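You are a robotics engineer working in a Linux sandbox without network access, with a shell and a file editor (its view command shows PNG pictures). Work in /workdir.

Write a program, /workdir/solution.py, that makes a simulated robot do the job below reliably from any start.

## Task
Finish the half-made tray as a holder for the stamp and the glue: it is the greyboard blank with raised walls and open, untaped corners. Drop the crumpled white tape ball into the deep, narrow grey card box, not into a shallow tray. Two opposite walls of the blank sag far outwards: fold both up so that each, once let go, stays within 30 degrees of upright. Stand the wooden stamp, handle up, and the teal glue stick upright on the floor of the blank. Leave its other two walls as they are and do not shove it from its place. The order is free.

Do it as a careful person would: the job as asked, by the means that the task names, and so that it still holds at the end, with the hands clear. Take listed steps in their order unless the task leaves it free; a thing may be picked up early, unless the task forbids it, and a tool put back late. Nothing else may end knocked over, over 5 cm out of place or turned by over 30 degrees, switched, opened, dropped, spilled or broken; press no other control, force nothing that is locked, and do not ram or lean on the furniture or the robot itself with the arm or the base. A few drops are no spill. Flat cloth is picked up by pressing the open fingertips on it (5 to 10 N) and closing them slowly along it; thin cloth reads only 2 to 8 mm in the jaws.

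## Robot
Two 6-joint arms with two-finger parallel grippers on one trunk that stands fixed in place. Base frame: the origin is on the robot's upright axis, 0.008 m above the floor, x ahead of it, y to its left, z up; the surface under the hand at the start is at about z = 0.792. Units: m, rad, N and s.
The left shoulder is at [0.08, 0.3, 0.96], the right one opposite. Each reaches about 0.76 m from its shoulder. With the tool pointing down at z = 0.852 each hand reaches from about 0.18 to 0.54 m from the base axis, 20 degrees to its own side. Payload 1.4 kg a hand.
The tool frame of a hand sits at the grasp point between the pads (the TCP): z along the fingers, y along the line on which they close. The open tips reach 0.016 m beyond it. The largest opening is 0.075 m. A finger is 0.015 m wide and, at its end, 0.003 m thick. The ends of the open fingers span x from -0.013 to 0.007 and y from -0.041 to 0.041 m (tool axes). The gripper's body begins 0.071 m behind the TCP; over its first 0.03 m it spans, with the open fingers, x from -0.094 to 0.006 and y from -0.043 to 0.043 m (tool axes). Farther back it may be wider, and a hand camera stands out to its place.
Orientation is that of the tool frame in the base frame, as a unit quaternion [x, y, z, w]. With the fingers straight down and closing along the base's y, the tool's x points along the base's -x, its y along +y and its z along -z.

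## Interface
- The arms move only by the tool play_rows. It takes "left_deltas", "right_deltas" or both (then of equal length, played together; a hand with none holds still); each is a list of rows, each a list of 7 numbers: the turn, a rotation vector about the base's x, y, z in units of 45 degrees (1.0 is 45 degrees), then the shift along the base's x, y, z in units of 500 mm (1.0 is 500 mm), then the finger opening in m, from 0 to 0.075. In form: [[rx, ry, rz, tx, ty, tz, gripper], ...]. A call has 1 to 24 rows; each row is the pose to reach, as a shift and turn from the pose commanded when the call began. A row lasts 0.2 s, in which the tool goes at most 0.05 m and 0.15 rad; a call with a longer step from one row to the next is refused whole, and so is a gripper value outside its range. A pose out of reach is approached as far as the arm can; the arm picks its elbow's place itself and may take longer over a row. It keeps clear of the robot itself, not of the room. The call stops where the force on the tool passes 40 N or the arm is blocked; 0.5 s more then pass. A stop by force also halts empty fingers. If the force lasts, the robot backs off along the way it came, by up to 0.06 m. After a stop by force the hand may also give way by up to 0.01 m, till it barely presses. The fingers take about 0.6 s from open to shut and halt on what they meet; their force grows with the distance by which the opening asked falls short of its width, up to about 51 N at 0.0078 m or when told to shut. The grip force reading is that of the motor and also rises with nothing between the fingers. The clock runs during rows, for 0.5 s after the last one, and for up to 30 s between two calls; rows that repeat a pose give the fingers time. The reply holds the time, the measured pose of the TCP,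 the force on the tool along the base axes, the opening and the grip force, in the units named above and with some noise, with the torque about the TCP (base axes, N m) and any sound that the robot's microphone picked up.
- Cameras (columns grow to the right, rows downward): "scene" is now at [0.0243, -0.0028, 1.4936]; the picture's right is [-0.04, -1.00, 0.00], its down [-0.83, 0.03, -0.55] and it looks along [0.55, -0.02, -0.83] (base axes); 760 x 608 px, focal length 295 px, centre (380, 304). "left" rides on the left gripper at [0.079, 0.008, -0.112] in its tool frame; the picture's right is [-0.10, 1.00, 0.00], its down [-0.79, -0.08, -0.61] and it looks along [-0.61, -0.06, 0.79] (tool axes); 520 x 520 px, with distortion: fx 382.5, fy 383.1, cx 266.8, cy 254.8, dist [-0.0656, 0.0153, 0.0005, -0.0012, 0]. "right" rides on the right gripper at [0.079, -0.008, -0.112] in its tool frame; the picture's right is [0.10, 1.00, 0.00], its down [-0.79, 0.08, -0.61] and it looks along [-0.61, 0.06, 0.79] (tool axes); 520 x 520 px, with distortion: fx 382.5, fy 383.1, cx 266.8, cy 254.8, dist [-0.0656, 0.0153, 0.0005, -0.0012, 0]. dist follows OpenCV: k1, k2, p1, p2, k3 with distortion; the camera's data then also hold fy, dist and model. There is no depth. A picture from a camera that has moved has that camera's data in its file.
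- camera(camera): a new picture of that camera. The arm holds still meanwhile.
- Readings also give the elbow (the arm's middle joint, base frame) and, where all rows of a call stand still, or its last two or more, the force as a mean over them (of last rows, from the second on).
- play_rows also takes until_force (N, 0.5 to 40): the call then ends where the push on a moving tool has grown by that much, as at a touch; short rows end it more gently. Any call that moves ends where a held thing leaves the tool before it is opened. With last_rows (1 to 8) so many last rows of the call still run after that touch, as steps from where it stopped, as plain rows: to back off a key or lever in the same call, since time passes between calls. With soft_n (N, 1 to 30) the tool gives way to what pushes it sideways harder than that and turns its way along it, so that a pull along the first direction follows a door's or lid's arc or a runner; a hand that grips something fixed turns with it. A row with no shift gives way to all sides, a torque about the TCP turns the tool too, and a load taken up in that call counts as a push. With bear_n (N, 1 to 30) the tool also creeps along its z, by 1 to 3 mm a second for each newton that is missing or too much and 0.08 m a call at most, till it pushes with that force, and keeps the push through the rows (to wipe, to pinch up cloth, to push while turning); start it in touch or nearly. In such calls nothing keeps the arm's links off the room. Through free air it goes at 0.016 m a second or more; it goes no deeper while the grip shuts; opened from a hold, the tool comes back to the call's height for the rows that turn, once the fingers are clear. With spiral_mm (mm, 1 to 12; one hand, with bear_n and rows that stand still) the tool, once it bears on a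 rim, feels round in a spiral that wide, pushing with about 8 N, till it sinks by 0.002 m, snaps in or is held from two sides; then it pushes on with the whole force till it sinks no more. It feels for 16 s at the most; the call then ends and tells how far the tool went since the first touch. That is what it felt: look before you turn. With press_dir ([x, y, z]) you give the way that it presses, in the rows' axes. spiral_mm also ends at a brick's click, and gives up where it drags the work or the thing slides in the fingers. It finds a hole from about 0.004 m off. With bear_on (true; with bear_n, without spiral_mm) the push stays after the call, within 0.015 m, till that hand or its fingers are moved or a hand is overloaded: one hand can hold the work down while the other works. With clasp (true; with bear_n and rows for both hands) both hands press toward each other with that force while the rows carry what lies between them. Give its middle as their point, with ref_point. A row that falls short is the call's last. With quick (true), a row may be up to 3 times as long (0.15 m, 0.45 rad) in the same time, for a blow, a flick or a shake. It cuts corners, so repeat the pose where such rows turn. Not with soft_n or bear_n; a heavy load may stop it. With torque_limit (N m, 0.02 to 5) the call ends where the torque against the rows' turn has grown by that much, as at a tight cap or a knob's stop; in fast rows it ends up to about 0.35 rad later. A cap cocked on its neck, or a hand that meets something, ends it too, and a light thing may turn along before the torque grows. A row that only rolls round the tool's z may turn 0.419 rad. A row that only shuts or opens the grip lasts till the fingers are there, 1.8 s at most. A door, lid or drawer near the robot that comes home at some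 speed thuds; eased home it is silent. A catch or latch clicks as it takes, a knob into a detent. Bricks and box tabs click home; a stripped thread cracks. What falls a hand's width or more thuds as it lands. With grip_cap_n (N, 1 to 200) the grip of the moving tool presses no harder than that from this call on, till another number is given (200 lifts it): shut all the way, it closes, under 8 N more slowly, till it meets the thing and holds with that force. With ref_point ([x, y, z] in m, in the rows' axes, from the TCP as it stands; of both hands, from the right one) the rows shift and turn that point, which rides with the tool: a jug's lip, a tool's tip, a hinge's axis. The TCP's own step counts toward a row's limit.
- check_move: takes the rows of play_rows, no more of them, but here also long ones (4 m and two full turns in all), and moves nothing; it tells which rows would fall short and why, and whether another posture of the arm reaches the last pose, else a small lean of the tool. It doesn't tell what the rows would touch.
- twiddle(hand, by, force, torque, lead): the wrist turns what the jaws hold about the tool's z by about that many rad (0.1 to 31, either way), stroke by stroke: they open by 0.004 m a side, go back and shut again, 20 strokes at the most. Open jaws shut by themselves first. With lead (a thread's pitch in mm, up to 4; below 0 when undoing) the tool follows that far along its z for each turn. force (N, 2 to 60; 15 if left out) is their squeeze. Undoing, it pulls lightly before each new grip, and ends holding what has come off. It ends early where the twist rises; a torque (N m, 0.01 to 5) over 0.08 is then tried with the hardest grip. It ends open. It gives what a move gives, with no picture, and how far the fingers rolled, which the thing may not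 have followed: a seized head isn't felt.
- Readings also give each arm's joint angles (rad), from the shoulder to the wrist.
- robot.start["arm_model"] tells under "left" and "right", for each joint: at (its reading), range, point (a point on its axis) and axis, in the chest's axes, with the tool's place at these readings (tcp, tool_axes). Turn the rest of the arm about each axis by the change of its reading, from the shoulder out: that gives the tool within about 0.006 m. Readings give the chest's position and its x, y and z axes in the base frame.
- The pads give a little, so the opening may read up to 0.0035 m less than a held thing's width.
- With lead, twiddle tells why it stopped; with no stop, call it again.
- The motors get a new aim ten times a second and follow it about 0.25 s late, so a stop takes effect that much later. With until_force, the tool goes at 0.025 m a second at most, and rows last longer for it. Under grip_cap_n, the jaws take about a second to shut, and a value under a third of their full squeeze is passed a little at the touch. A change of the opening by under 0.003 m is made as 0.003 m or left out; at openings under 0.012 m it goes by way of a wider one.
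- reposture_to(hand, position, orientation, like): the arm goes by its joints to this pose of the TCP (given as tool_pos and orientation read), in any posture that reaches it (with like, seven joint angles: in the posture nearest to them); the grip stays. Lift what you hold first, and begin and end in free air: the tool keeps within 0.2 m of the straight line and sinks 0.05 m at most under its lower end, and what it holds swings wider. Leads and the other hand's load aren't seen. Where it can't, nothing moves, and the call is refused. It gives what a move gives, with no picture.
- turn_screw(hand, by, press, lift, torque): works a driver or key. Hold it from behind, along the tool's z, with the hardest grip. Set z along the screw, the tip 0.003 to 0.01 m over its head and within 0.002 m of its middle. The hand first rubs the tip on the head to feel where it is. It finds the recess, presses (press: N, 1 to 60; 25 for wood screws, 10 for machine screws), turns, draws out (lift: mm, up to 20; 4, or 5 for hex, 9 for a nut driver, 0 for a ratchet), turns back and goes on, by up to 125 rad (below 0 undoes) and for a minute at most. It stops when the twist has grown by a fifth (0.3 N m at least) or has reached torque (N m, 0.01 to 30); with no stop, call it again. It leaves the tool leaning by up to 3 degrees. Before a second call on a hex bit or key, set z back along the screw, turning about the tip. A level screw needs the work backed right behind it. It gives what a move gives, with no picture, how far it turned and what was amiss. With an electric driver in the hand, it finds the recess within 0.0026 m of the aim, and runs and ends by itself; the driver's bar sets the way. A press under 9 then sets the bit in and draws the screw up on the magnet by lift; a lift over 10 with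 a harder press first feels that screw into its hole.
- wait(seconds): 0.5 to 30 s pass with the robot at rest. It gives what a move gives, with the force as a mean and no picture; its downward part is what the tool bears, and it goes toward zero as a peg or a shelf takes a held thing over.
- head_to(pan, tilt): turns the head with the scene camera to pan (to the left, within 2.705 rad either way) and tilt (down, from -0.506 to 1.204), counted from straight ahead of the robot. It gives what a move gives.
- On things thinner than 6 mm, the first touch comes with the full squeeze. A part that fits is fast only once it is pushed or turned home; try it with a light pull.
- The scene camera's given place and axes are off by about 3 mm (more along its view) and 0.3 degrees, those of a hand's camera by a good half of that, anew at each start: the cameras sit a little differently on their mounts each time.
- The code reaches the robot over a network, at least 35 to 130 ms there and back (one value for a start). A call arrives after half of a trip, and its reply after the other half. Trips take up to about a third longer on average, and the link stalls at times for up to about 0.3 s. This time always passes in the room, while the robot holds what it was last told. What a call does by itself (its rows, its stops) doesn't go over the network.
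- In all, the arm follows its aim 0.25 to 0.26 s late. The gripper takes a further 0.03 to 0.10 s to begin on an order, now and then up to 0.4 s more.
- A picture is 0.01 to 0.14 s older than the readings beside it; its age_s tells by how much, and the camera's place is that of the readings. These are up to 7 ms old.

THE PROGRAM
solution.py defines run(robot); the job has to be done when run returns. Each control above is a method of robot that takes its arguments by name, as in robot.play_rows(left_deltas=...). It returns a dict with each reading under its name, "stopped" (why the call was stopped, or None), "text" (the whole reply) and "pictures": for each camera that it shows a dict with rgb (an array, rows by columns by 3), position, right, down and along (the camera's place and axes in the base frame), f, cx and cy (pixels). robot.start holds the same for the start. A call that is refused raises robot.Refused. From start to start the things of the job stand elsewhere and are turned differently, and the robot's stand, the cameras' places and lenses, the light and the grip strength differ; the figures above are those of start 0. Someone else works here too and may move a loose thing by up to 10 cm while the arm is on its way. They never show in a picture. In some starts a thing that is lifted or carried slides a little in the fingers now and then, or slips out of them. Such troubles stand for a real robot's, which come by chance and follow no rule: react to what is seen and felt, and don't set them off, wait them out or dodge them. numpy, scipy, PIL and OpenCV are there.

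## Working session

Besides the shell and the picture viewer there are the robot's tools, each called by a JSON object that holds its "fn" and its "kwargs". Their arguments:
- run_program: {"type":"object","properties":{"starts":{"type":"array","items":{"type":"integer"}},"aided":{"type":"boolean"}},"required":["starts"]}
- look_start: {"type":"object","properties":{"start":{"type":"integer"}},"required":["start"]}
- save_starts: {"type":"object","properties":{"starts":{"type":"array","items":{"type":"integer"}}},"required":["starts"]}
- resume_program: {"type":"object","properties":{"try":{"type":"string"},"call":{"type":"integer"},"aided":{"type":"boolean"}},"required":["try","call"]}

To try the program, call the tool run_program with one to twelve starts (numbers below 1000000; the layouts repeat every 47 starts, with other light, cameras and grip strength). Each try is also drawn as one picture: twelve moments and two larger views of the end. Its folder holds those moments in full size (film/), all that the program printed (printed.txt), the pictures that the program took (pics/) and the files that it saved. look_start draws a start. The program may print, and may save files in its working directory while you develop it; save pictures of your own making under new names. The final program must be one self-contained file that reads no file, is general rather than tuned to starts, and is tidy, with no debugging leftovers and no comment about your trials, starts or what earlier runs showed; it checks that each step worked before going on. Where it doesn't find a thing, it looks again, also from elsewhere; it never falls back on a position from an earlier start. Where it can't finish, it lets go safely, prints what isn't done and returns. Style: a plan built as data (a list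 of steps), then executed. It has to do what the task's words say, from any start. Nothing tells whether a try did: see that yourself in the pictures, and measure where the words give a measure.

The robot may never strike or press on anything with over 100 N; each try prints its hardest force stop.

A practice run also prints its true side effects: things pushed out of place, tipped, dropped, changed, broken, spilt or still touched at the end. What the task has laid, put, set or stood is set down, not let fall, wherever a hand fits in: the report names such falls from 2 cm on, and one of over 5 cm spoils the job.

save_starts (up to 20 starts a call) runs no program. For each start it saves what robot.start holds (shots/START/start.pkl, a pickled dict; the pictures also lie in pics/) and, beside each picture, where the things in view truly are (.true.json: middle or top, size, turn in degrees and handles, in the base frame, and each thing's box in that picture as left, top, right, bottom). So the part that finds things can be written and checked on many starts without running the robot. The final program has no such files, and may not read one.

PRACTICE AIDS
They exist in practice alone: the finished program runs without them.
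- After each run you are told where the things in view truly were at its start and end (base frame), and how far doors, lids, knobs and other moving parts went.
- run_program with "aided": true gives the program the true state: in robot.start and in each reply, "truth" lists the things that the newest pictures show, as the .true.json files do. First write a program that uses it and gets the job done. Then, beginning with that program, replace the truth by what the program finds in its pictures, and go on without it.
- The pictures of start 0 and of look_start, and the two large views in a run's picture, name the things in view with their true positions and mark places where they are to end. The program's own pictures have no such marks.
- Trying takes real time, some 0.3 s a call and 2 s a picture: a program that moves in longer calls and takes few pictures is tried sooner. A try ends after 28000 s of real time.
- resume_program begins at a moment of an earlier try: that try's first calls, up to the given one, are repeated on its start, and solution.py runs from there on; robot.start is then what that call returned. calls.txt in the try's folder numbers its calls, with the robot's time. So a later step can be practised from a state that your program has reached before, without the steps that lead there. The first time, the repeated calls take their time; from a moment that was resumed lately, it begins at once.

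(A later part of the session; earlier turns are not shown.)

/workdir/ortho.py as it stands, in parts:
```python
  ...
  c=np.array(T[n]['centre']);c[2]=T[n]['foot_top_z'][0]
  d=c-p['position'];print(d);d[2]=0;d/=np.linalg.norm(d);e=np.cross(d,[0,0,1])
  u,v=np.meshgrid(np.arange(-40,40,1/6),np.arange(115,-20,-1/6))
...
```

```bash
cd /workdir; cat > vision.py <<'E'
"""Finish the half-made tray: bin the tape ball, fold up the sagging walls, stand stamp and glue in it.

The head camera finds the things by their shapes; a hand camera measures each one again from close
by, which also tells how far that hand truly is from its readings. Every reach is tried on a model
of the arm and the things before it is made, and every step is checked by looking.
"""
import copy
import itertools

import cv2
import numpy as np
from scipy.spatial.transform import Rotation

X, Y, Z = np.eye(3)
MM = 0.001
DEG = np.pi / 180


def turn(vector):
    return cv2.Rodrigues(np.asarray(vector, float))[0]


def turn_vector(matrix):
    return Rotation.from_matrix(matrix).as_rotvec()


def norm(a):
    return np.linalg.norm(a, axis=-1)


def unit(a):
    return a / np.maximum(norm(a), 1e-12)[..., None]


def bearing(a):
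    return np.arctan2(a[1], a[0])


def wrap(angle):
    return (angle + np.pi) % (2 * np.pi) - np.pi


def circle(angles):
    return np.stack([np.cos(angles), np.sin(angles), 0 * angles], -1)


# ------------------------------------------------------------------ the things

class Block:
    """A cuboid: its middle, its half sizes and its axes (columns)."""

    def __init__(self, middle, half, axes=np.eye(3)):
        self.middle, self.half, self.axes = np.asarray(middle, float), np.asarray(half, float), axes

    @classmethod
    def mm(cls, middle, size):
        return cls(np.array(middle) * MM, np.array(size) * MM / 2)

    def distance(self, points):
        outside = np.abs((points - self.middle) @ self.axes) - self.half
        return norm(np.maximum(outside, 0)) + np.minimum(outside.max(-1), 0)

    def hides(self, points, eye):
        start = (points - self.middle) @ self.axes
        ray = (eye - points) @ self.axes + 1e-12
        half = self.half - 0.1 * MM
        a, b = (-half - start) / ray, (half - start) / ray
        return np.maximum(np.minimum(a, b).max(1), 0) < np.minimum(np.maximum(a, b).min(1), 1)

    def edges(self, spacing):
        for k in np.flatnonzero(self.half > 3 * MM):
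            count = max(2, round(2 * self.half[k] / spacing))
            spots = itertools.product((np.arange(count) * 2 + 1) / count - 1, (-1, 1), (-1, 1))
            points = self.middle + (np.roll(list(spots), k, 1) * self.half) @ self.axes.T
            yield points, np.tile(self.axes[:, k], (len(points), 1))


class Thing:
    """A shape made of blocks and a turned part, with the middle of its foot at p and its axes R."""
    blocks = ()         # flat-sided parts
    profile = ()        # the turned part: (radius, height) in mm, from the bottom up
    rings = ()          # circles that show on it
    cores = ()          # blocks that stand for the turned part when it is an obstacle
    colour = "grey"
    coloured = ()       # points, in mm, at which that colour shows
    symmetry = np.pi    # the least turn that leaves it looking the same; 0 if round
    spacing = 7 * MM    # between the points of its outline
    roughness = 0.3 * MM
    sure = 0.4          # the least likeness that counts as having seen it

    def __init__(self):
        self.p, self.R, self.walls = None, np.eye(3), np.zeros(0)

    def at(self, p, R=None):
        twin = copy.copy(self)
        twin.p, twin.R = p, self.R if R is None else R
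        return twin

    @property
    def middle(self):
        return self.p + self.R[:, 2] * self.height / 2

    @property
    def lean(self):
        return np.arccos(np.clip(self.R[2, 2], -1, 1))

    def own(self, points):
        return (points - self.p) @ self.R

    def base(self, points):
        return points @ self.R.T + self.p

    def distance(self, points):
        points = self.own(points)
        return np.min([block.distance(points) for block in (*self.blocks, *self.cores)], 0)

    def hides(self, points, eye):
        points, eye = self.own(points), self.own(eye)
        return np.any([block.hides(points, eye) for block in (*self.blocks, *self.cores)], 0)

    def round_edges(self, eye):
        """The limbs and rings of the turned part as seen from eye, in the thing's own axes."""
        profile = np.array(self.profile) * MM
        along = np.r_[0, np.cumsum(norm(np.diff(profile, axis=0)))]
        steps = np.arange(0, along[-1], 0.1 * MM)
        smooth = np.ones(9) / 9
        r, z = (np.convolve(np.interp(steps, along, column), smooth, "valid") for column in profile.T)
        out, up = unit(np.c_[np.gradient(z), -np.gradient(r)]).T
        cosine = (r * out + up * (z - eye[2])) / (np.maximum(out, 1e-6) * norm(eye[:2]))
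        r, z, out, up, cosine = (a[np.abs(cosine) < 1] for a in (r, z, out, up, cosine))
        for side in (-1, 1) if len(r) else ():
            radial = circle(bearing(eye) + side * np.arccos(cosine))
            points = radial * r[:, None] + np.outer(z, Z)
            rays = unit(points - eye)
            seen_length = np.r_[0, np.cumsum(norm(np.diff(rays, axis=0)))] * norm(eye)
            keep = np.unique(seen_length // self.spacing, return_index=True)[1]
            yield points[keep], unit(np.cross(radial * out[:, None] + np.outer(up, Z), rays))[keep]
        for radius, height in np.reshape(self.rings, (-1, 2)) * MM:
            radial = circle(bearing(eye) + np.linspace(-1.1, 1.1, round(2.2 * radius / self.spacing) + 1))
            yield radial * radius + height * Z, np.cross(Z, radial)

    def outline(self, eye):
        """Points on the edges that show from eye, their directions, and the block that each is on."""
        eye, blocks = self.own(eye), self.blocks
        pieces = [(*edge, k) for k, block in enumerate(blocks) for edge in block.edges(self.spacing)]
        if self.profile:
            pieces += [(*edge, -1) for edge in self.round_edges(eye)]
        points, tangents = (np.vstack([piece[i] for piece in pieces]) for i in (0, 1))
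        part = np.concatenate([np.full(len(piece[0]), piece[2]) for piece in pieces])
        shows = np.ones(len(points), bool)
        for block in blocks:
            shows &= ~block.hides(points, eye)
        if self.profile:
            radius, height = np.array(self.profile).T * MM
            sight = points[:, None] + unit(eye - points)[:, None] * np.arange(3, 70, 4)[:, None] * MM
            solid = np.interp(sight[..., 2], height, radius, left=0, right=0) - 0.4 * MM
            shows &= (norm(sight[..., :2]) > solid).all(1)
        return self.base(points[shows]), tangents[shows] @ self.R.T, part[shows]


class Blank(Thing):
    """Wall k is hinged on the floor's edge at k quarter turns from x; its angle is 0 when flat."""
    name, height, half, card = "blank", 34 * MM, 49 * MM, 1.5 * MM
    sagging = (1, 3)
    coloured = [(0, 62, 12), (0, -62, 12), (54, 0, 18), (-54, 0, 18), (30, 36, 2), (30, -36, 2)]

    def __init__(self):
        super().__init__()
        self.walls = np.array([73, 39, 73, 39]) * DEG

    @property
    def blocks(self):
        blocks = []
        for k, angle in enumerate(self.walls):
            out = circle(k * np.pi / 2)
            axes = turn(Z * k * np.pi / 2) @ turn(-Y * angle)
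            middle = out * self.half + self.card * Z + axes @ [self.height / 2, 0, -self.card / 2]
            blocks.append(Block(middle, [self.height / 2, self.half, self.card / 2], axes))
        return blocks + [Block(Z * self.card / 2, [self.half, self.half, self.card / 2])]

    def crease(self, k):
        """The middle of wall k's crease and the level direction outwards from it."""
        out = circle(k * np.pi / 2)
        return self.base(out * self.half + self.card * Z), self.R @ out


def open_box(length, width, height, card=2):
    return ([Block.mm((s * (length - card) / 2, 0, height / 2), (card, width, height)) for s in (-1, 1)]
            + [Block.mm((0, s * (width - card) / 2, height / 2), (length, card, height)) for s in (-1, 1)]
            + [Block.mm((0, 0, card / 2), (length - 2 * card, width - 2 * card, card))])


class Box(Thing):
    name, height = "box", 60 * MM
    blocks = open_box(95, 75, 60)
    coloured = [(x, y, 55) for x in (-30, 30) for y in (-22, 22)]


class Stamp(Thing):
    name, height, spacing, colour = "stamp", 75 * MM, 3.5 * MM, "wood"
    blocks = [Block.mm((0, 0, 12), (56, 28, 16))]
    profile = [(8.5, 20), (6, 29), (6, 45), (12.5, 57), (14, 66), (9.5, 75), (0, 75.1)]
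    cores = [Block.mm((0, 0, 35), (12, 12, 30)), Block.mm((0, 0, 62), (25, 25, 26))]
    coloured = [(0, 0, 68), (0, 0, 58), (0, 0, 40), (0, 0, 22), (19, 0, 19), (-19, 0, 19)]


class Glue(Thing):
    name, height, spacing, colour, symmetry = "glue", 97 * MM, 3.5 * MM, "teal", 0
    profile = [(0, -0.1), (12, 0), (12, 94), (9, 96.2), (0, 97)]
    rings = [(12, 18.5), (12, 22), (12, 60)]
    cores = [Block.mm((0, 0, 48.5), (22, 22, 97))]
    coloured = [(0, 0, 68), (0, 0, 78), (0, 0, 88)]


class Ball(Thing):
    name, height, spacing, colour, symmetry = "ball", 44 * MM, 4 * MM, "white", 0
    profile = [(24 * np.sin(a), 22 - 22 * np.cos(a)) for a in np.linspace(0, np.pi, 61)]
    cores = [Block.mm((0, 0, 22), (42, 42, 42))]
    coloured = [(0, 0, 38), (10, 0, 30), (-10, 0, 30), (0, 10, 30), (0, -10, 30)]
    roughness = 1.6 * MM


# ------------------------------------------------------------------ seeing

def ramp(values, low, high):
    return np.clip((values - low) / (high - low), 0, 1)


class View:
    """A picture without its distortion, and its camera at p with the axes R (right, down, along)."""

    def __init__(self, picture, others=()):
        self.f = np.array([picture["f"], picture.get("fy", picture["f"])])
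        self.centre = np.array([picture["cx"], picture["cy"]]) - 0.5
        self.p = np.array(picture["position"], float)
        self.R = turn(turn_vector(np.array([picture[k] for k in ("right", "down", "along")]).T))
        self.others = others
        rgb = np.ascontiguousarray(picture["rgb"])
        if picture.get("dist") is not None:
            lens = np.array([[self.f[0], 0, self.centre[0]], [0, self.f[1], self.centre[1]], [0, 0, 1]])
            rgb = cv2.undistort(rgb, lens, np.array(picture["dist"], float))
        red, green, blue = np.log(rgb.astype(np.float32) + 8).transpose(2, 0, 1)
        self.tones = np.dstack([(red + 2 * green + blue) / 4, red - green, blue - green])
        self.free = np.zeros(rgb.shape[:2], np.float32)
        self.free[3:-3, 3:-3] = 1
        self.cache = {}

    def project(self, points):
        seen = (points - self.p) @ self.R
        return seen[..., :2] / np.maximum(seen[..., 2:], 0.01) * self.f + self.centre

    def ray(self, pixel):
        return unit(self.R @ np.r_[(pixel - self.centre) / self.f, 1])

    def scale(self, point):
        """Pixels to the metre at that point."""
        return self.f[0] / max((point - self.p) @ self.R[:, 2], 0.03)

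    def mask(self, hulls, margin):
        for hull in hulls:
            corners = cv2.convexHull(self.project(hull).astype(np.int32))
            cv2.fillConvexPoly(self.free, corners, 0)
            cv2.polylines(self.free, [corners], True, 0, 2 * margin)

    def pick(self, image, pixels):
        """The image's values at the nearest whole pixels."""
        rows, columns = image.shape[:2]
        u, v = (np.clip(pixels[..., i] + 0.5, 0, n - 1).astype(int) for i, n in enumerate((columns, rows)))
        return image[v, u]

    def slopes(self, blur):
        """The tones' slopes, and each pixel's edge as a complex number of twice its direction."""
        blur = 0.7 * 1.25 ** max(0, round(np.log(blur / 0.7) / np.log(1.25)))
        if blur not in self.cache:
            soft = cv2.GaussianBlur(self.tones, (0, 0), blur) * np.float32(2.5 * np.hypot(blur, 0.9) / 8)
            du, dv = cv2.Sobel(soft, -1, 1, 0), cv2.Sobel(soft, -1, 0, 1)
            power = (du * du + dv * dv).sum(2)
            nearby = cv2.dilate(power, np.ones((2 * round(1.3 * blur) + 1,) * 2))
            edge = ((du + 1j * dv) ** 2).sum(2) / np.sqrt((power + 1e-9) * (nearby + 0.1 ** 2))
            self.cache[blur] = du, dv, edge * self.free
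        return self.cache[blur]

    def paint(self, colour):
        """How much each pixel is of that colour, from 0 to 1."""
        if colour not in self.cache:
            light, red, blue = cv2.GaussianBlur(self.tones, (0, 0), 0.8).transpose(2, 0, 1)
            if colour == "teal":
                share = ramp(-red, 0.08, 0.3) * ramp(-np.abs(blue), -0.35, -0.2)
            elif colour == "wood":
                share = ramp(red, 0.14, 0.26) * ramp(-blue, 0.15, 0.3) * ramp(blue, -1, -0.75)
            else:
                share = ramp(-np.hypot(red - 0.04, blue + 0.05), -0.17, -0.08)
            if colour == "white":
                share = share * ramp(light - np.percentile(light[self.free > 0], 90), -0.7, 0)
            self.cache[colour] = share * self.free
        return self.cache[colour]

    def trace(self, thing):
        """The thing's outline: points, pixels, the directions across it in the picture, and parts."""
        points, tangents, part = thing.outline(self.p)
        shows = np.ones(len(points), bool)
        for other in self.others:
            if other.name != thing.name and norm(other.p - thing.p) < 0.25:
                shows &= ~other.hides(points, self.p)
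        if shows.sum() > 8:
            points, tangents, part = points[shows], tangents[shows], part[shows]
        pixels = self.project(points)
        across = unit(self.project(points + tangents * MM) - pixels)[:, ::-1] * [1, -1]
        return points, pixels, across, part

    def likeness(self, thing, slack=0.0, shifts=np.zeros((1, 2))):
        """How well the picture shows the thing's edges and colour, for each shift in pixels."""
        _, pixels, across, _ = self.trace(thing)
        edge = self.slopes(max(slack, thing.roughness, 0.5 * MM) * self.scale(thing.middle))[2]
        pixels = pixels + shifts[:, None]
        agreement = (self.pick(edge, pixels) @ (across[:, 0] - 1j * across[:, 1]) ** 2).real
        agreement /= np.maximum(self.pick(self.free, pixels).sum(1), 0.7 * len(across))
        spots = self.project(thing.base(np.array(thing.coloured) * MM)) + shifts[:, None]
        colour = self.pick(self.paint(thing.colour), spots).sum(1)
        colour /= np.maximum(self.pick(self.free, spots).sum(1), 1)
        return agreement * (0.3 + 0.7 * colour)

    def search(self, guesses, reach, slack):
        """For each guess the shift, up to reach metres, at which it fits best; the best come first."""
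        found = []
        for guess in guesses:
            scale = self.scale(guess.middle)
            steps = np.arange(-reach * scale, reach * scale, max(1.0, 0.8 * slack * scale))
            shifts = np.stack(np.meshgrid(steps, steps), -1).reshape(-1, 2)
            spots = self.project(guess.base(np.array(guess.coloured) * MM)) + shifts[:, None]
            shifts = shifts[self.pick(self.paint(guess.colour), spots).mean(1) > 0.2]
            if len(shifts):
                likeness = self.likeness(guess, slack, shifts)
                found.append((likeness.max(), guess, shifts[likeness.argmax()]))
        return [entry[1:] for entry in sorted(found, key=lambda entry: -entry[0])]

    def snap(self, pixels, across, reach, blur):
        """How far across the outline the nearest good edge lies, and how far to trust that."""
        steps = np.arange(-np.ceil(2 * reach) - 1, np.ceil(2 * reach) + 2) / 2
        line = (pixels[:, None] + across[:, None] * steps[:, None]).astype(np.float32)
        du, dv = (cv2.remap(slope, line, None, cv2.INTER_CUBIC) for slope in self.slopes(blur)[:2])
        u, v = across.T[:, :, None, None]
        strength = np.maximum(norm(du * u + dv * v) - norm(du * v - dv * u), 0)
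        before, here, after = strength[:, :-2], strength[:, 1:-1], strength[:, 2:]
        merit = here / (here + 0.08) * ((here > before) & (here >= after))
        merit *= self.pick(self.free, line[:, 1:-1])
        best = np.arange(len(pixels)), (merit * np.exp(-(steps[1:-1] / reach) ** 2)).argmax(1)
        bend = np.maximum(2 * here[best] - before[best] - after[best], 1e-6)
        return steps[1:-1][best[1]] + np.clip((after[best] - before[best]) / bend, -1, 1) / 4, merit[best]

    def fit(self, thing, shift, doubt, pivot=np.zeros(3)):
        """Move the thing and the camera until the outline lies on the picture's edges.

        doubt holds how far each may be off: the camera's turn about pivot and its shift, the thing's
        turn and shift, then its walls' angles. Gives the likeness, the thing and the corrected view.
        """
        view, start, state = copy.copy(self), thing, np.zeros(len(doubt))
        scale = self.scale(thing.middle)
        for reach in np.array([0, 0, 6, 5, 4, 3, 3, 2, 2, 1.5, 1, 1]) * MM:
            points, pixels, across, part = view.trace(thing)
            if reach:
                reach = max(reach * scale, 2.5 * thing.roughness * scale, 1 + reach / (4 * MM))
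                gap, trust = view.snap(pixels, across, reach, max(reach / 6, thing.roughness * scale))
            else:
                points, across = np.repeat(points, 2, 0), np.tile(np.eye(2), (len(points), 1))
                gap = across @ (self.project(start.middle) + shift - view.project(thing.middle))
                trust, part, reach = np.full(len(gap), 0.3), np.full(len(gap), -1), 10
            seen = (points - view.p) @ view.R
            pull = across * view.f / seen[:, 2:]
            pull = np.c_[pull, -(pull * seen[:, :2]).sum(1) / seen[:, 2]] @ view.R.T
            columns = [-np.cross(points - pivot, pull), -pull, np.cross(points - thing.p, pull), pull]
            for k in range(len(thing.walls)):
                hinge, out = thing.crease(k)
                columns.append(np.cross(points - hinge, pull) @ np.cross(out, Z) * (part == k))
            slope, step = np.column_stack(columns) * doubt, np.zeros(len(doubt))
            for _ in range(4):
                weight = trust / (1 + (3 * (gap - slope @ step) / reach) ** 2) / (1 + reach)
                step = np.linalg.solve(slope.T * weight @ slope + np.eye(len(doubt)),
                                       slope.T @ (weight * gap) - state)
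            state += step
            change = state * doubt
            view.R = turn(change[:3]) @ self.R
            view.p = pivot + turn(change[:3]) @ (self.p - pivot) + change[3:6]
            thing = start.at(start.p + change[9:12], turn(change[6:9]) @ start.R)
            thing.walls = start.walls + change[12:]
        return view.likeness(thing)[0], thing, view


def doubts(thing, camera_turn=0.0, camera_shift=0.0, spin=0.3, slide=0.02, lean=0.0, rise=0.0, walls=0.0):
    spin = spin if thing.symmetry or thing.lean > 0.5 else lean
    return np.r_[np.ones(3) * camera_turn, np.ones(3) * camera_shift, lean, lean, spin, slide, slide, rise,
                 np.ones(len(thing.walls)) * walls]
E
cat > t_scene.py <<'E'
from vision import *
import pickle,json,sys,time
np.set_printoptions(precision=2,suppress=True,linewidth=200)
NAMES={'blank':'greyboard blank','box':'deep card box','stamp':'lot stamp','glue':'glue stick','ball':'crumpled tape ball'}
def scan(view,thing,spots,n=8):
    yaws=np.arange(0,thing.symmetry,(30 if thing.name=='stamp' else 10)*DEG) if thing.symmetry else [0]
    c=view.search([thing.at(p,turn(Z*y)) for p in spots for y in yaws],0.07,3.5*MM)[:n]
    return sorted([view.fit(g,s,doubts(thing,slide=0.1))[:2] for g,s in c],key=lambda e:-e[0])
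if __name__=='__main__':
  for s in map(int,sys.argv[1:]):
    T={t['name']:t for t in json.load(open(f'shots/{s}/pics/000_scene.true.json'))['things']}
    v=View(pickle.load(open(f'shots/{s}/start.pkl','rb'))['pictures']['scene'],[])
    z=T['greyboard blank']['foot_top_z'][0]
    spots=[np.array([x,y,z]) for x in np.arange(.36,.85,.12) for y in np.arange(-.48,.5,.12)]
    o=f'{s:2d}';t0=time.time()
    for th in(Blank(),Box(),Stamp(),Glue(),Ball()):
        if NAMES[th.name] not in T:continue
        t=T[NAMES[th.name]];r=scan(v,th,spots,14)
        if not r:o+=' | none';continue
        e=r[0][1].p[:2]-t['centre'][:2];ey=wrap(2*(bearing(r[0][1].R[:,0])-(t['yaw']+90*(th.name=='blank'))*DEG))/2/DEG*bool(th.symmetry)
        alt=max([a for a,b in r if norm(b.p-r[0][1].p)>.03]+[0])
        o+=f' | {th.name} {r[0][0]:.2f}/{alt:.2f} {e[0]/MM:+4.0f} {e[1]/MM:+4.0f} {ey:+3.0f}'
        if r[0][0]>.3:v.others.append(r[0][1])
    print(o,round(time.time()-t0),flush=True)
E
export OMP_NUM_THREADS=1 OPENBLAS_NUM_THREADS=1; (python3 t_scene.py $(seq 0 11) > a.txt &  python3 t_scene.py $(seq 15 26) > b.txt; wait); cat a.txt b.txt
```

```text
 0 | blank 0.48/0.42   +3   +4  +0 | box 0.60/0.43   +4   +4  +1 | stamp 0.54/0.22   +2   +5  -4 | glue 0.56/0.04   +5   +5  -0 | ball 0.50/0.47  +10   +6  +0 24
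 1 | blank 0.48/0.31   -4   -8  +0 | box 0.55/0.40   -6   -8  +1 | stamp 0.60/0.20   -5   -5  +1 | glue 0.51/0.05   -2   -7  +0 | ball 0.46/0.34   +2   -6  -0 27
 2 | blank 0.50/0.37   -4   +1  -0 | box 0.49/0.40 +312  +99 +35 | stamp 0.53/0.29   -7   +3  +4 | glue 0.11/0.01   -1  -10  +0 | ball 0.42/0.31   +4   +4  +0 23
 3 | blank 0.52/0.27   -3   -2  -0 | box 0.62/0.44   -3   -2  -2 | stamp 0.49/0.22   -7   -1  +2 | glue 0.58/0.03   -1   -2  -0 | ball 0.38/0.35 +196 +317  -0 25
 4 | blank 0.47/0.36   -2   -2  -0 | box 0.55/0.46   -6   -4  +2 | stamp 0.55/0.38   -5   -0  +2 | glue 0.47/0.03   -1   -4  +0 | ball 0.46/0.41   +5   -1  -0 24
 5 | blank 0.51/0.32  -10   +2  +0 | box 0.57/0.47  -11   -2  +1 | stamp 0.58/0.25  -15   +6  +2 | glue 0.57/0.05  -10   +1  +0 | ball 0.40/0.39 +154 +332  -0 28
 6 | blank 0.50/0.34   +3   +2  +1 | box 0.59/0.42   +3   +4  +0 | stamp 0.56/0.30   +1   +2  +2 | glue 0.33/0.04   +4   +5  +0 | ball 0.47/0.37  +10   +3  +0 27
 7 | blank 0.46/0.37   -7   -1  -0 | box 0.57/0.43   -5   -2  +1 | stamp 0.66/0.20   -9   +0  -1 | glue 0.55/0.05   -1   -1  -0 | ball 0.44/0.33   -6   +0  -0 26
 8 | blank 0.52/0.35   -1   +3  -0 | box 0.53/0.47   -1   +1  +1 | stamp 0.52/0.27   -5   +4  +3 | glue 0.51/0.04   +2   +3  +0 | ball 0.44/0.41 +201 +319  -0 25
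 9 | blank 0.52/0.40   +8   +4  -0 | box 0.61/0.45   +7   +4  +1 | stamp 0.73/0.24   +7   +5  +1 | glue 0.53/0.04   +8   +4  +0 | ball 0.46/0.38  +15   +5  -0 20
10 | blank 0.49/0.35   +4   +5  -0 | box 0.65/0.46   +4   +6  +0 | stamp 0.60/0.25   +2   +5  +1 | glue 0.52/0.05   +3   +6  -0 | ball 0.49/0.37   +5   +6  -0 22
11 | blank 0.51/0.33   -3   +3  +1 | box 0.53/0.38   -6   +1  +1 | stamp 0.63/0.19   -4   +5  +1 | glue 0.57/0.03   -2   +2  +0 | ball 0.48/0.38   +4   +4  -0 27
15 | blank 0.55/0.31   -9   -1  -0 | box 0.61/0.47  -10   -4  -2 | stamp 0.57/0.25  -12   +1  +1 | glue 0.57/0.04   -7   -2  +0 | ball 0.47/0.42   -7   -0  -0 27
16 | blank 0.52/0.43   -0   +2  +1 | box 0.60/0.50   -1   +3  +2 | stamp 0.60/0.29   -2   +4  +3 | glue 0.59/0.03   -1   +3  -0 | ball 0.47/0.32   -0   +3  +0 27
17 | blank 0.56/0.32   +1   +1  -1 | box 0.55/0.47   +0   +0  +0 | stamp 0.63/0.32   -3   +0  -1 | glue 0.56/0.25   +2   +0  +0 | ball 0.36/0.34   +9   +1  +0 23
18 | blank 0.53/0.31   -0   -2  -0 | box 0.60/0.39   -2   -4  -1 | stamp 0.61/0.26   -2   -3  +0 | glue 0.56/0.06   +2   -3  -0 | ball 0.47/0.38   +3   -2  -0 28
19 | blank 0.50/0.38   +5   -9  +0 | box 0.58/0.45   +3  -10  +1 | stamp 0.56/0.13   +4  -11  -2 | glue 0.58/0.26   +6   -9  +0 | ball 0.51/0.36  +15  -11  -0 21
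20 | blank 0.57/0.41   +1   -2  +0 | box 0.45/0.40   -1   -2  -0 | stamp 0.57/0.26   +0   -1  -4 | glue 0.59/0.00   +1   -2  -0 | ball 0.53/0.46   +8   -0  -0 25
21 | blank 0.51/0.30   +4   -1  -0 | box 0.67/0.45   +2   +0  +0 | stamp 0.53/0.31   +6   +0  -5 | glue 0.57/0.00   +4   +0  +0 | ball 0.48/0.43  +10   -0  -0 21
22 | blank 0.50/0.37   -7   +4  +1 | box 0.68/0.42   -8   +3  -0 | stamp 0.59/0.29  -11   +5  +4 | glue 0.49/0.04   -5   +2  +0 | ball 0.47/0.35   +2   +5  +0 24
23 | blank 0.52/0.25   -2   +1  -0 | box 0.59/0.38   -3   +1  +0 | stamp 0.71/0.26   -5   +2  +1 | glue 0.56/0.02   -2   +1  -0 | ball 0.32/0.31   -2   +2  -0 20
24 | blank 0.54/0.42   -7   -4  +0 | box 0.58/0.49   -5   -4  +0 | stamp 0.69/0.27   -9   -3  -0 | glue 0.49/0.01   -2   -3  -0 | ball 0.56/0.42   -1   -2  -0 24
25 | blank 0.55/0.31   +0   +6  -0 | box 0.63/0.45   -0   +6  -1 | stamp 0.62/0.17   -4   +8  -2 | glue 0.49/0.02   +3   +5  -0 | ball 0.42/0.35 +185 +331  -0 24
26 | blank 0.50/0.33   -2   -7  +0 | box 0.55/0.40   -5   -7  +2 | stamp 0.60/0.33   -4   -5  +0 | glue 0.60/0.04   -1   -4  +0 | ball 0.40/0.34   +7   -5  +0 21
```

```bash
cd /workdir && ls && cat mk.sh && cat vision.py
```

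```text
__pycache__
a.txt
an1.py
b.txt
base.py
col.py
exp1.py
exp2.py
exp3.py
exp4.py
exp5.py
gm.py
kin.py
mk.sh
mont.py
ortho.py
ov.py
ov2.py
pics
runs
sheet.py
shots
solution.py
start0
t_scene.py
tab.py
vision.py
#!/bin/bash
# usage: mk.sh files...
cd /workdir
for f in "$@"; do sed '/^if __name__/,$d' $f | grep -v -E '^from (base|kin|vis|vision|motion|task) import' ; done > solution.py
python3 -m py_compile solution.py && wc -l solution.py
"""Finish the half-made tray: bin the tape ball, fold up the sagging walls, stand stamp and glue in it.

The head camera finds the things by their shapes; a hand camera measures each one again from close
by, which also tells how far that hand truly is from its readings. Every reach is tried on a model
of the arm and the things before it is made, and every step is checked by looking.
"""
import copy
import itertools

import cv2
import numpy as np
from scipy.spatial.transform import Rotation

X, Y, Z = np.eye(3)
MM = 0.001
DEG = np.pi / 180


def turn(vector):
    return cv2.Rodrigues(np.asarray(vector, float))[0]


def turn_vector(matrix):
    return Rotation.from_matrix(matrix).as_rotvec()


def norm(a):
    return np.linalg.norm(a, axis=-1)


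def unit(a):
    return a / np.maximum(norm(a), 1e-12)[..., None]


def bearing(a):
    return np.arctan2(a[1], a[0])


def wrap(angle):
    return (angle + np.pi) % (2 * np.pi) - np.pi


def circle(angles):
    return np.stack([np.cos(angles), np.sin(angles), 0 * angles], -1)


# ------------------------------------------------------------------ the things

class Block:
    """A cuboid: its middle, its half sizes and its axes (columns)."""

    def __init__(self, middle, half, axes=np.eye(3)):
        self.middle, self.half, self.axes = np.asarray(middle, float), np.asarray(half, float), axes

    @classmethod
    def mm(cls, middle, size):
        return cls(np.array(middle) * MM, np.array(size) * MM / 2)

    def distance(self, points):
        outside = np.abs((points - self.middle) @ self.axes) - self.half
        return norm(np.maximum(outside, 0)) + np.minimum(outside.max(-1), 0)

    def hides(self, points, eye):
        start = (points - self.middle) @ self.axes
        ray = (eye - points) @ self.axes + 1e-12
        half = self.half - 0.1 * MM
        a, b = (-half - start) / ray, (half - start) / ray
        return np.maximum(np.minimum(a, b).max(1), 0) < np.minimum(np.maximum(a, b).min(1), 1)

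    def edges(self, spacing):
        for k in np.flatnonzero(self.half > 3 * MM):
            count = max(2, round(2 * self.half[k] / spacing))
            spots = itertools.product((np.arange(count) * 2 + 1) / count - 1, (-1, 1), (-1, 1))
            points = self.middle + (np.roll(list(spots), k, 1) * self.half) @ self.axes.T
            yield points, np.tile(self.axes[:, k], (len(points), 1))


class Thing:
    """A shape made of blocks and a turned part, with the middle of its foot at p and its axes R."""
    blocks = ()         # flat-sided parts
    profile = ()        # the turned part: (radius, height) in mm, from the bottom up
    rings = ()          # circles that show on it
    cores = ()          # blocks that stand for the turned part when it is an obstacle
    colour = "grey"
    coloured = ()       # points, in mm, at which that colour shows
    symmetry = np.pi    # the least turn that leaves it looking the same; 0 if round
    spacing = 7 * MM    # between the points of its outline
    roughness = 0.3 * MM
    sure = 0.4          # the least likeness that counts as having seen it

    def __init__(self):
        self.p, self.R, self.walls = None, np.eye(3), np.zeros(0)

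    def at(self, p, R=None):
        twin = copy.copy(self)
        twin.p, twin.R = p, self.R if R is None else R
        return twin

    @property
    def middle(self):
        return self.p + self.R[:, 2] * self.height / 2

    @property
    def lean(self):
        return np.arccos(np.clip(self.R[2, 2], -1, 1))

    def own(self, points):
        return (points - self.p) @ self.R

    def base(self, points):
        return points @ self.R.T + self.p

    def distance(self, points):
        points = self.own(points)
        return np.min([block.distance(points) for block in (*self.blocks, *self.cores)], 0)

    def hides(self, points, eye):
        points, eye = self.own(points), self.own(eye)
        return np.any([block.hides(points, eye) for block in (*self.blocks, *self.cores)], 0)

    def round_edges(self, eye):
        """The limbs and rings of the turned part as seen from eye, in the thing's own axes."""
        profile = np.array(self.profile) * MM
        along = np.r_[0, np.cumsum(norm(np.diff(profile, axis=0)))]
        steps = np.arange(0, along[-1], 0.1 * MM)
        smooth = np.ones(9) / 9
        r, z = (np.convolve(np.interp(steps, along, column), smooth, "valid") for column in profile.T)
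        out, up = unit(np.c_[np.gradient(z), -np.gradient(r)]).T
        cosine = (r * out + up * (z - eye[2])) / (np.maximum(out, 1e-6) * norm(eye[:2]))
        r, z, out, up, cosine = (a[np.abs(cosine) < 1] for a in (r, z, out, up, cosine))
        for side in (-1, 1) if len(r) else ():
            radial = circle(bearing(eye) + side * np.arccos(cosine))
            points = radial * r[:, None] + np.outer(z, Z)
            rays = unit(points - eye)
            seen_length = np.r_[0, np.cumsum(norm(np.diff(rays, axis=0)))] * norm(eye)
            keep = np.unique(seen_length // self.spacing, return_index=True)[1]
            yield points[keep], unit(np.cross(radial * out[:, None] + np.outer(up, Z), rays))[keep]
        for radius, height in np.reshape(self.rings, (-1, 2)) * MM:
            radial = circle(bearing(eye) + np.linspace(-1.1, 1.1, round(2.2 * radius / self.spacing) + 1))
            yield radial * radius + height * Z, np.cross(Z, radial)

    def outline(self, eye):
        """Points on the edges that show from eye, their directions, and the block that each is on."""
        eye, blocks = self.own(eye), self.blocks
        pieces = [(*edge, k) for k, block in enumerate(blocks) for edge in block.edges(self.spacing)]
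        if self.profile:
            pieces += [(*edge, -1) for edge in self.round_edges(eye)]
        points, tangents = (np.vstack([piece[i] for piece in pieces]) for i in (0, 1))
        part = np.concatenate([np.full(len(piece[0]), piece[2]) for piece in pieces])
        shows = np.ones(len(points), bool)
        for block in blocks:
            shows &= ~block.hides(points, eye)
        if self.profile:
            radius, height = np.array(self.profile).T * MM
            sight = points[:, None] + unit(eye - points)[:, None] * np.arange(3, 70, 4)[:, None] * MM
            solid = np.interp(sight[..., 2], height, radius, left=0, right=0) - 0.4 * MM
            shows &= (norm(sight[..., :2]) > solid).all(1)
        return self.base(points[shows]), tangents[shows] @ self.R.T, part[shows]


class Blank(Thing):
    """Wall k is hinged on the floor's edge at k quarter turns from x; its angle is 0 when flat."""
    name, height, half, card = "blank", 34 * MM, 49 * MM, 1.5 * MM
    sagging = (1, 3)
    coloured = [(0, 62, 12), (0, -62, 12), (54, 0, 18), (-54, 0, 18), (30, 36, 2), (30, -36, 2)]

    def __init__(self):
        super().__init__()
        self.walls = np.array([73, 39, 73, 39]) * DEG

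    @property
    def blocks(self):
        blocks = []
        for k, angle in enumerate(self.walls):
            out = circle(k * np.pi / 2)
            axes = turn(Z * k * np.pi / 2) @ turn(-Y * angle)
            middle = out * self.half + self.card * Z + axes @ [self.height / 2, 0, -self.card / 2]
            blocks.append(Block(middle, [self.height / 2, self.half, self.card / 2], axes))
        return blocks + [Block(Z * self.card / 2, [self.half, self.half, self.card / 2])]

    def crease(self, k):
        """The middle of wall k's crease and the level direction outwards from it."""
        out = circle(k * np.pi / 2)
        return self.base(out * self.half + self.card * Z), self.R @ out


def open_box(length, width, height, card=2):
    return ([Block.mm((s * (length - card) / 2, 0, height / 2), (card, width, height)) for s in (-1, 1)]
            + [Block.mm((0, s * (width - card) / 2, height / 2), (length, card, height)) for s in (-1, 1)]
            + [Block.mm((0, 0, card / 2), (length - 2 * card, width - 2 * card, card))])


class Box(Thing):
    name, height = "box", 60 * MM
    blocks = open_box(95, 75, 60)
    coloured = [(x, y, 55) for x in (-30, 30) for y in (-22, 22)]


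class Stamp(Thing):
    name, height, spacing, colour = "stamp", 75 * MM, 3.5 * MM, "wood"
    blocks = [Block.mm((0, 0, 12), (56, 28, 16))]
    profile = [(8.5, 20), (6, 29), (6, 45), (12.5, 57), (14, 66), (9.5, 75), (0, 75.1)]
    cores = [Block.mm((0, 0, 35), (12, 12, 30)), Block.mm((0, 0, 62), (25, 25, 26))]
    coloured = [(0, 0, 68), (0, 0, 58), (0, 0, 40), (0, 0, 22), (19, 0, 19), (-19, 0, 19)]


class Glue(Thing):
    name, height, spacing, colour, symmetry = "glue", 97 * MM, 3.5 * MM, "teal", 0
    profile = [(0, -0.1), (12, 0), (12, 94), (9, 96.2), (0, 97)]
    rings = [(12, 18.5), (12, 22), (12, 60)]
    cores = [Block.mm((0, 0, 48.5), (22, 22, 97))]
    coloured = [(0, 0, 68), (0, 0, 78), (0, 0, 88)]


class Ball(Thing):
    name, height, spacing, colour, symmetry = "ball", 44 * MM, 4 * MM, "white", 0
    profile = [(24 * np.sin(a), 22 - 22 * np.cos(a)) for a in np.linspace(0, np.pi, 61)]
    cores = [Block.mm((0, 0, 22), (42, 42, 42))]
    coloured = [(0, 0, 38), (10, 0, 30), (-10, 0, 30), (0, 10, 30), (0, -10, 30)]
    roughness = 1.6 * MM


# ------------------------------------------------------------------ seeing

def ramp(values, low, high):
    return np.clip((values - low) / (high - low), 0, 1)


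class View:
    """A picture without its distortion, and its camera at p with the axes R (right, down, along)."""

    def __init__(self, picture, others=()):
        self.f = np.array([picture["f"], picture.get("fy", picture["f"])])
        self.centre = np.array([picture["cx"], picture["cy"]]) - 0.5
        self.p = np.array(picture["position"], float)
        self.R = turn(turn_vector(np.array([picture[k] for k in ("right", "down", "along")]).T))
        self.others = others
        rgb = np.ascontiguousarray(picture["rgb"])
        if picture.get("dist") is not None:
            lens = np.array([[self.f[0], 0, self.centre[0]], [0, self.f[1], self.centre[1]], [0, 0, 1]])
            rgb = cv2.undistort(rgb, lens, np.array(picture["dist"], float))
        red, green, blue = np.log(rgb.astype(np.float32) + 8).transpose(2, 0, 1)
        self.tones = np.dstack([(red + 2 * green + blue) / 4, red - green, blue - green])
        self.free = np.zeros(rgb.shape[:2], np.float32)
        self.free[3:-3, 3:-3] = 1
        self.cache = {}

    def project(self, points):
        seen = (points - self.p) @ self.R
        return seen[..., :2] / np.maximum(seen[..., 2:], 0.01) * self.f + self.centre

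    def ray(self, pixel):
        return unit(self.R @ np.r_[(pixel - self.centre) / self.f, 1])

    def scale(self, point):
        """Pixels to the metre at that point."""
        return self.f[0] / max((point - self.p) @ self.R[:, 2], 0.03)

    def mask(self, hulls, margin):
        for hull in hulls:
            corners = cv2.convexHull(self.project(hull).astype(np.int32))
            cv2.fillConvexPoly(self.free, corners, 0)
            cv2.polylines(self.free, [corners], True, 0, 2 * margin)

    def pick(self, image, pixels):
        """The image's values at the nearest whole pixels."""
        rows, columns = image.shape[:2]
        u, v = (np.clip(pixels[..., i] + 0.5, 0, n - 1).astype(int) for i, n in enumerate((columns, rows)))
        return image[v, u]

    def slopes(self, blur):
        """The tones' slopes, and each pixel's edge as a complex number of twice its direction."""
        blur = 0.7 * 1.25 ** max(0, round(np.log(blur / 0.7) / np.log(1.25)))
        if blur not in self.cache:
            soft = cv2.GaussianBlur(self.tones, (0, 0), blur) * np.float32(2.5 * np.hypot(blur, 0.9) / 8)
            du, dv = cv2.Sobel(soft, -1, 1, 0), cv2.Sobel(soft, -1, 0, 1)
            power = (du * du + dv * dv).sum(2)
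            nearby = cv2.dilate(power, np.ones((2 * round(1.3 * blur) + 1,) * 2))
            edge = ((du + 1j * dv) ** 2).sum(2) / np.sqrt((power + 1e-9) * (nearby + 0.1 ** 2))
            self.cache[blur] = du, dv, edge * self.free
        return self.cache[blur]

    def paint(self, colour):
        """How much each pixel is of that colour, from 0 to 1."""
        if colour not in self.cache:
            light, red, blue = cv2.GaussianBlur(self.tones, (0, 0), 0.8).transpose(2, 0, 1)
            if colour == "teal":
                share = ramp(-red, 0.08, 0.3) * ramp(-np.abs(blue), -0.35, -0.2)
            elif colour == "wood":
                share = ramp(red, 0.14, 0.26) * ramp(-blue, 0.15, 0.3) * ramp(blue, -1, -0.75)
            else:
                share = ramp(-np.hypot(red - 0.04, blue + 0.05), -0.17, -0.08)
            if colour == "white":
                share = share * ramp(light - np.percentile(light[self.free > 0], 90), -0.7, 0)
            self.cache[colour] = share * self.free
        return self.cache[colour]

    def trace(self, thing):
        """The thing's outline: points, pixels, the directions across it in the picture, and parts."""
        points, tangents, part = thing.outline(self.p)
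        shows = np.ones(len(points), bool)
        for other in self.others:
            if other.name != thing.name and norm(other.p - thing.p) < 0.25:
                shows &= ~other.hides(points, self.p)
        if shows.sum() > 8:
            points, tangents, part = points[shows], tangents[shows], part[shows]
        pixels = self.project(points)
        across = unit(self.project(points + tangents * MM) - pixels)[:, ::-1] * [1, -1]
        return points, pixels, across, part

    def likeness(self, thing, slack=0.0, shifts=np.zeros((1, 2))):
        """How well the picture shows the thing's edges and colour, for each shift in pixels."""
        _, pixels, across, _ = self.trace(thing)
        edge = self.slopes(max(slack, thing.roughness, 0.5 * MM) * self.scale(thing.middle))[2]
        pixels = pixels + shifts[:, None]
        agreement = (self.pick(edge, pixels) @ (across[:, 0] - 1j * across[:, 1]) ** 2).real
        agreement /= np.maximum(self.pick(self.free, pixels).sum(1), 0.7 * len(across))
        spots = self.project(thing.base(np.array(thing.coloured) * MM)) + shifts[:, None]
        colour = self.pick(self.paint(thing.colour), spots).sum(1)
        colour /= np.maximum(self.pick(self.free, spots).sum(1), 1)
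        return agreement * (0.3 + 0.7 * colour)

    def search(self, guesses, reach, slack):
        """For each guess the shift, up to reach metres, at which it fits best; the best come first."""
        found = []
        for guess in guesses:
            scale = self.scale(guess.middle)
            steps = np.arange(-reach * scale, reach * scale, max(1.0, 0.8 * slack * scale))
            shifts = np.stack(np.meshgrid(steps, steps), -1).reshape(-1, 2)
            spots = self.project(guess.base(np.array(guess.coloured) * MM)) + shifts[:, None]
            shifts = shifts[self.pick(self.paint(guess.colour), spots).mean(1) > 0.2]
            if len(shifts):
                likeness = self.likeness(guess, slack, shifts)
                found.append((likeness.max(), guess, shifts[likeness.argmax()]))
        return [entry[1:] for entry in sorted(found, key=lambda entry: -entry[0])]

    def snap(self, pixels, across, reach, blur):
        """How far across the outline the nearest good edge lies, and how far to trust that."""
        steps = np.arange(-np.ceil(2 * reach) - 1, np.ceil(2 * reach) + 2) / 2
        line = (pixels[:, None] + across[:, None] * steps[:, None]).astype(np.float32)
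        du, dv = (cv2.remap(slope, line, None, cv2.INTER_CUBIC) for slope in self.slopes(blur)[:2])
        u, v = across.T[:, :, None, None]
        strength = np.maximum(norm(du * u + dv * v) - norm(du * v - dv * u), 0)
        before, here, after = strength[:, :-2], strength[:, 1:-1], strength[:, 2:]
        merit = here / (here + 0.08) * ((here > before) & (here >= after))
        merit *= self.pick(self.free, line[:, 1:-1])
        best = np.arange(len(pixels)), (merit * np.exp(-(steps[1:-1] / reach) ** 2)).argmax(1)
        bend = np.maximum(2 * here[best] - before[best] - after[best], 1e-6)
        return steps[1:-1][best[1]] + np.clip((after[best] - before[best]) / bend, -1, 1) / 4, merit[best]

    def fit(self, thing, shift, doubt, pivot=np.zeros(3)):
        """Move the thing and the camera until the outline lies on the picture's edges.

        doubt holds how far each may be off: the camera's turn about pivot and its shift, the thing's
        turn and shift, then its walls' angles. Gives the likeness, the thing and the corrected view.
        """
        view, start, state = copy.copy(self), thing, np.zeros(len(doubt))
        scale = self.scale(thing.middle)
        for reach in np.array([0, 0, 6, 5, 4, 3, 3, 2, 2, 1.5, 1, 1]) * MM:
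            points, pixels, across, part = view.trace(thing)
            if reach:
                reach = max(reach * scale, 2.5 * thing.roughness * scale, 1 + reach / (4 * MM))
                gap, trust = view.snap(pixels, across, reach, max(reach / 6, thing.roughness * scale))
            else:
                points, across = np.repeat(points, 2, 0), np.tile(np.eye(2), (len(points), 1))
                gap = across @ (self.project(start.middle) + shift - view.project(thing.middle))
                trust, part, reach = np.full(len(gap), 0.3), np.full(len(gap), -1), 10
            seen = (points - view.p) @ view.R
            pull = across * view.f / seen[:, 2:]
            pull = np.c_[pull, -(pull * seen[:, :2]).sum(1) / seen[:, 2]] @ view.R.T
            columns = [-np.cross(points - pivot, pull), -pull, np.cross(points - thing.p, pull), pull]
            for k in range(len(thing.walls)):
                hinge, out = thing.crease(k)
                columns.append(np.cross(points - hinge, pull) @ np.cross(out, Z) * (part == k))
            slope, step = np.column_stack(columns) * doubt, np.zeros(len(doubt))
            for _ in range(4):
                weight = trust / (1 + (3 * (gap - slope @ step) / reach) ** 2) / (1 + reach)
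                step = np.linalg.solve(slope.T * weight @ slope + np.eye(len(doubt)),
                                       slope.T @ (weight * gap) - state)
            state += step
            change = state * doubt
            view.R = turn(change[:3]) @ self.R
            view.p = pivot + turn(change[:3]) @ (self.p - pivot) + change[3:6]
            thing = start.at(start.p + change[9:12], turn(change[6:9]) @ start.R)
            thing.walls = start.walls + change[12:]
        return view.likeness(thing)[0], thing, view


def doubts(thing, camera_turn=0.0, camera_shift=0.0, spin=0.3, slide=0.02, lean=0.0, rise=0.0, walls=0.0):
    spin = spin if thing.symmetry or thing.lean > 0.5 else lean
    return np.r_[np.ones(3) * camera_turn, np.ones(3) * camera_shift, lean, lean, spin, slide, slide, rise,
                 np.ones(len(thing.walls)) * walls]
```

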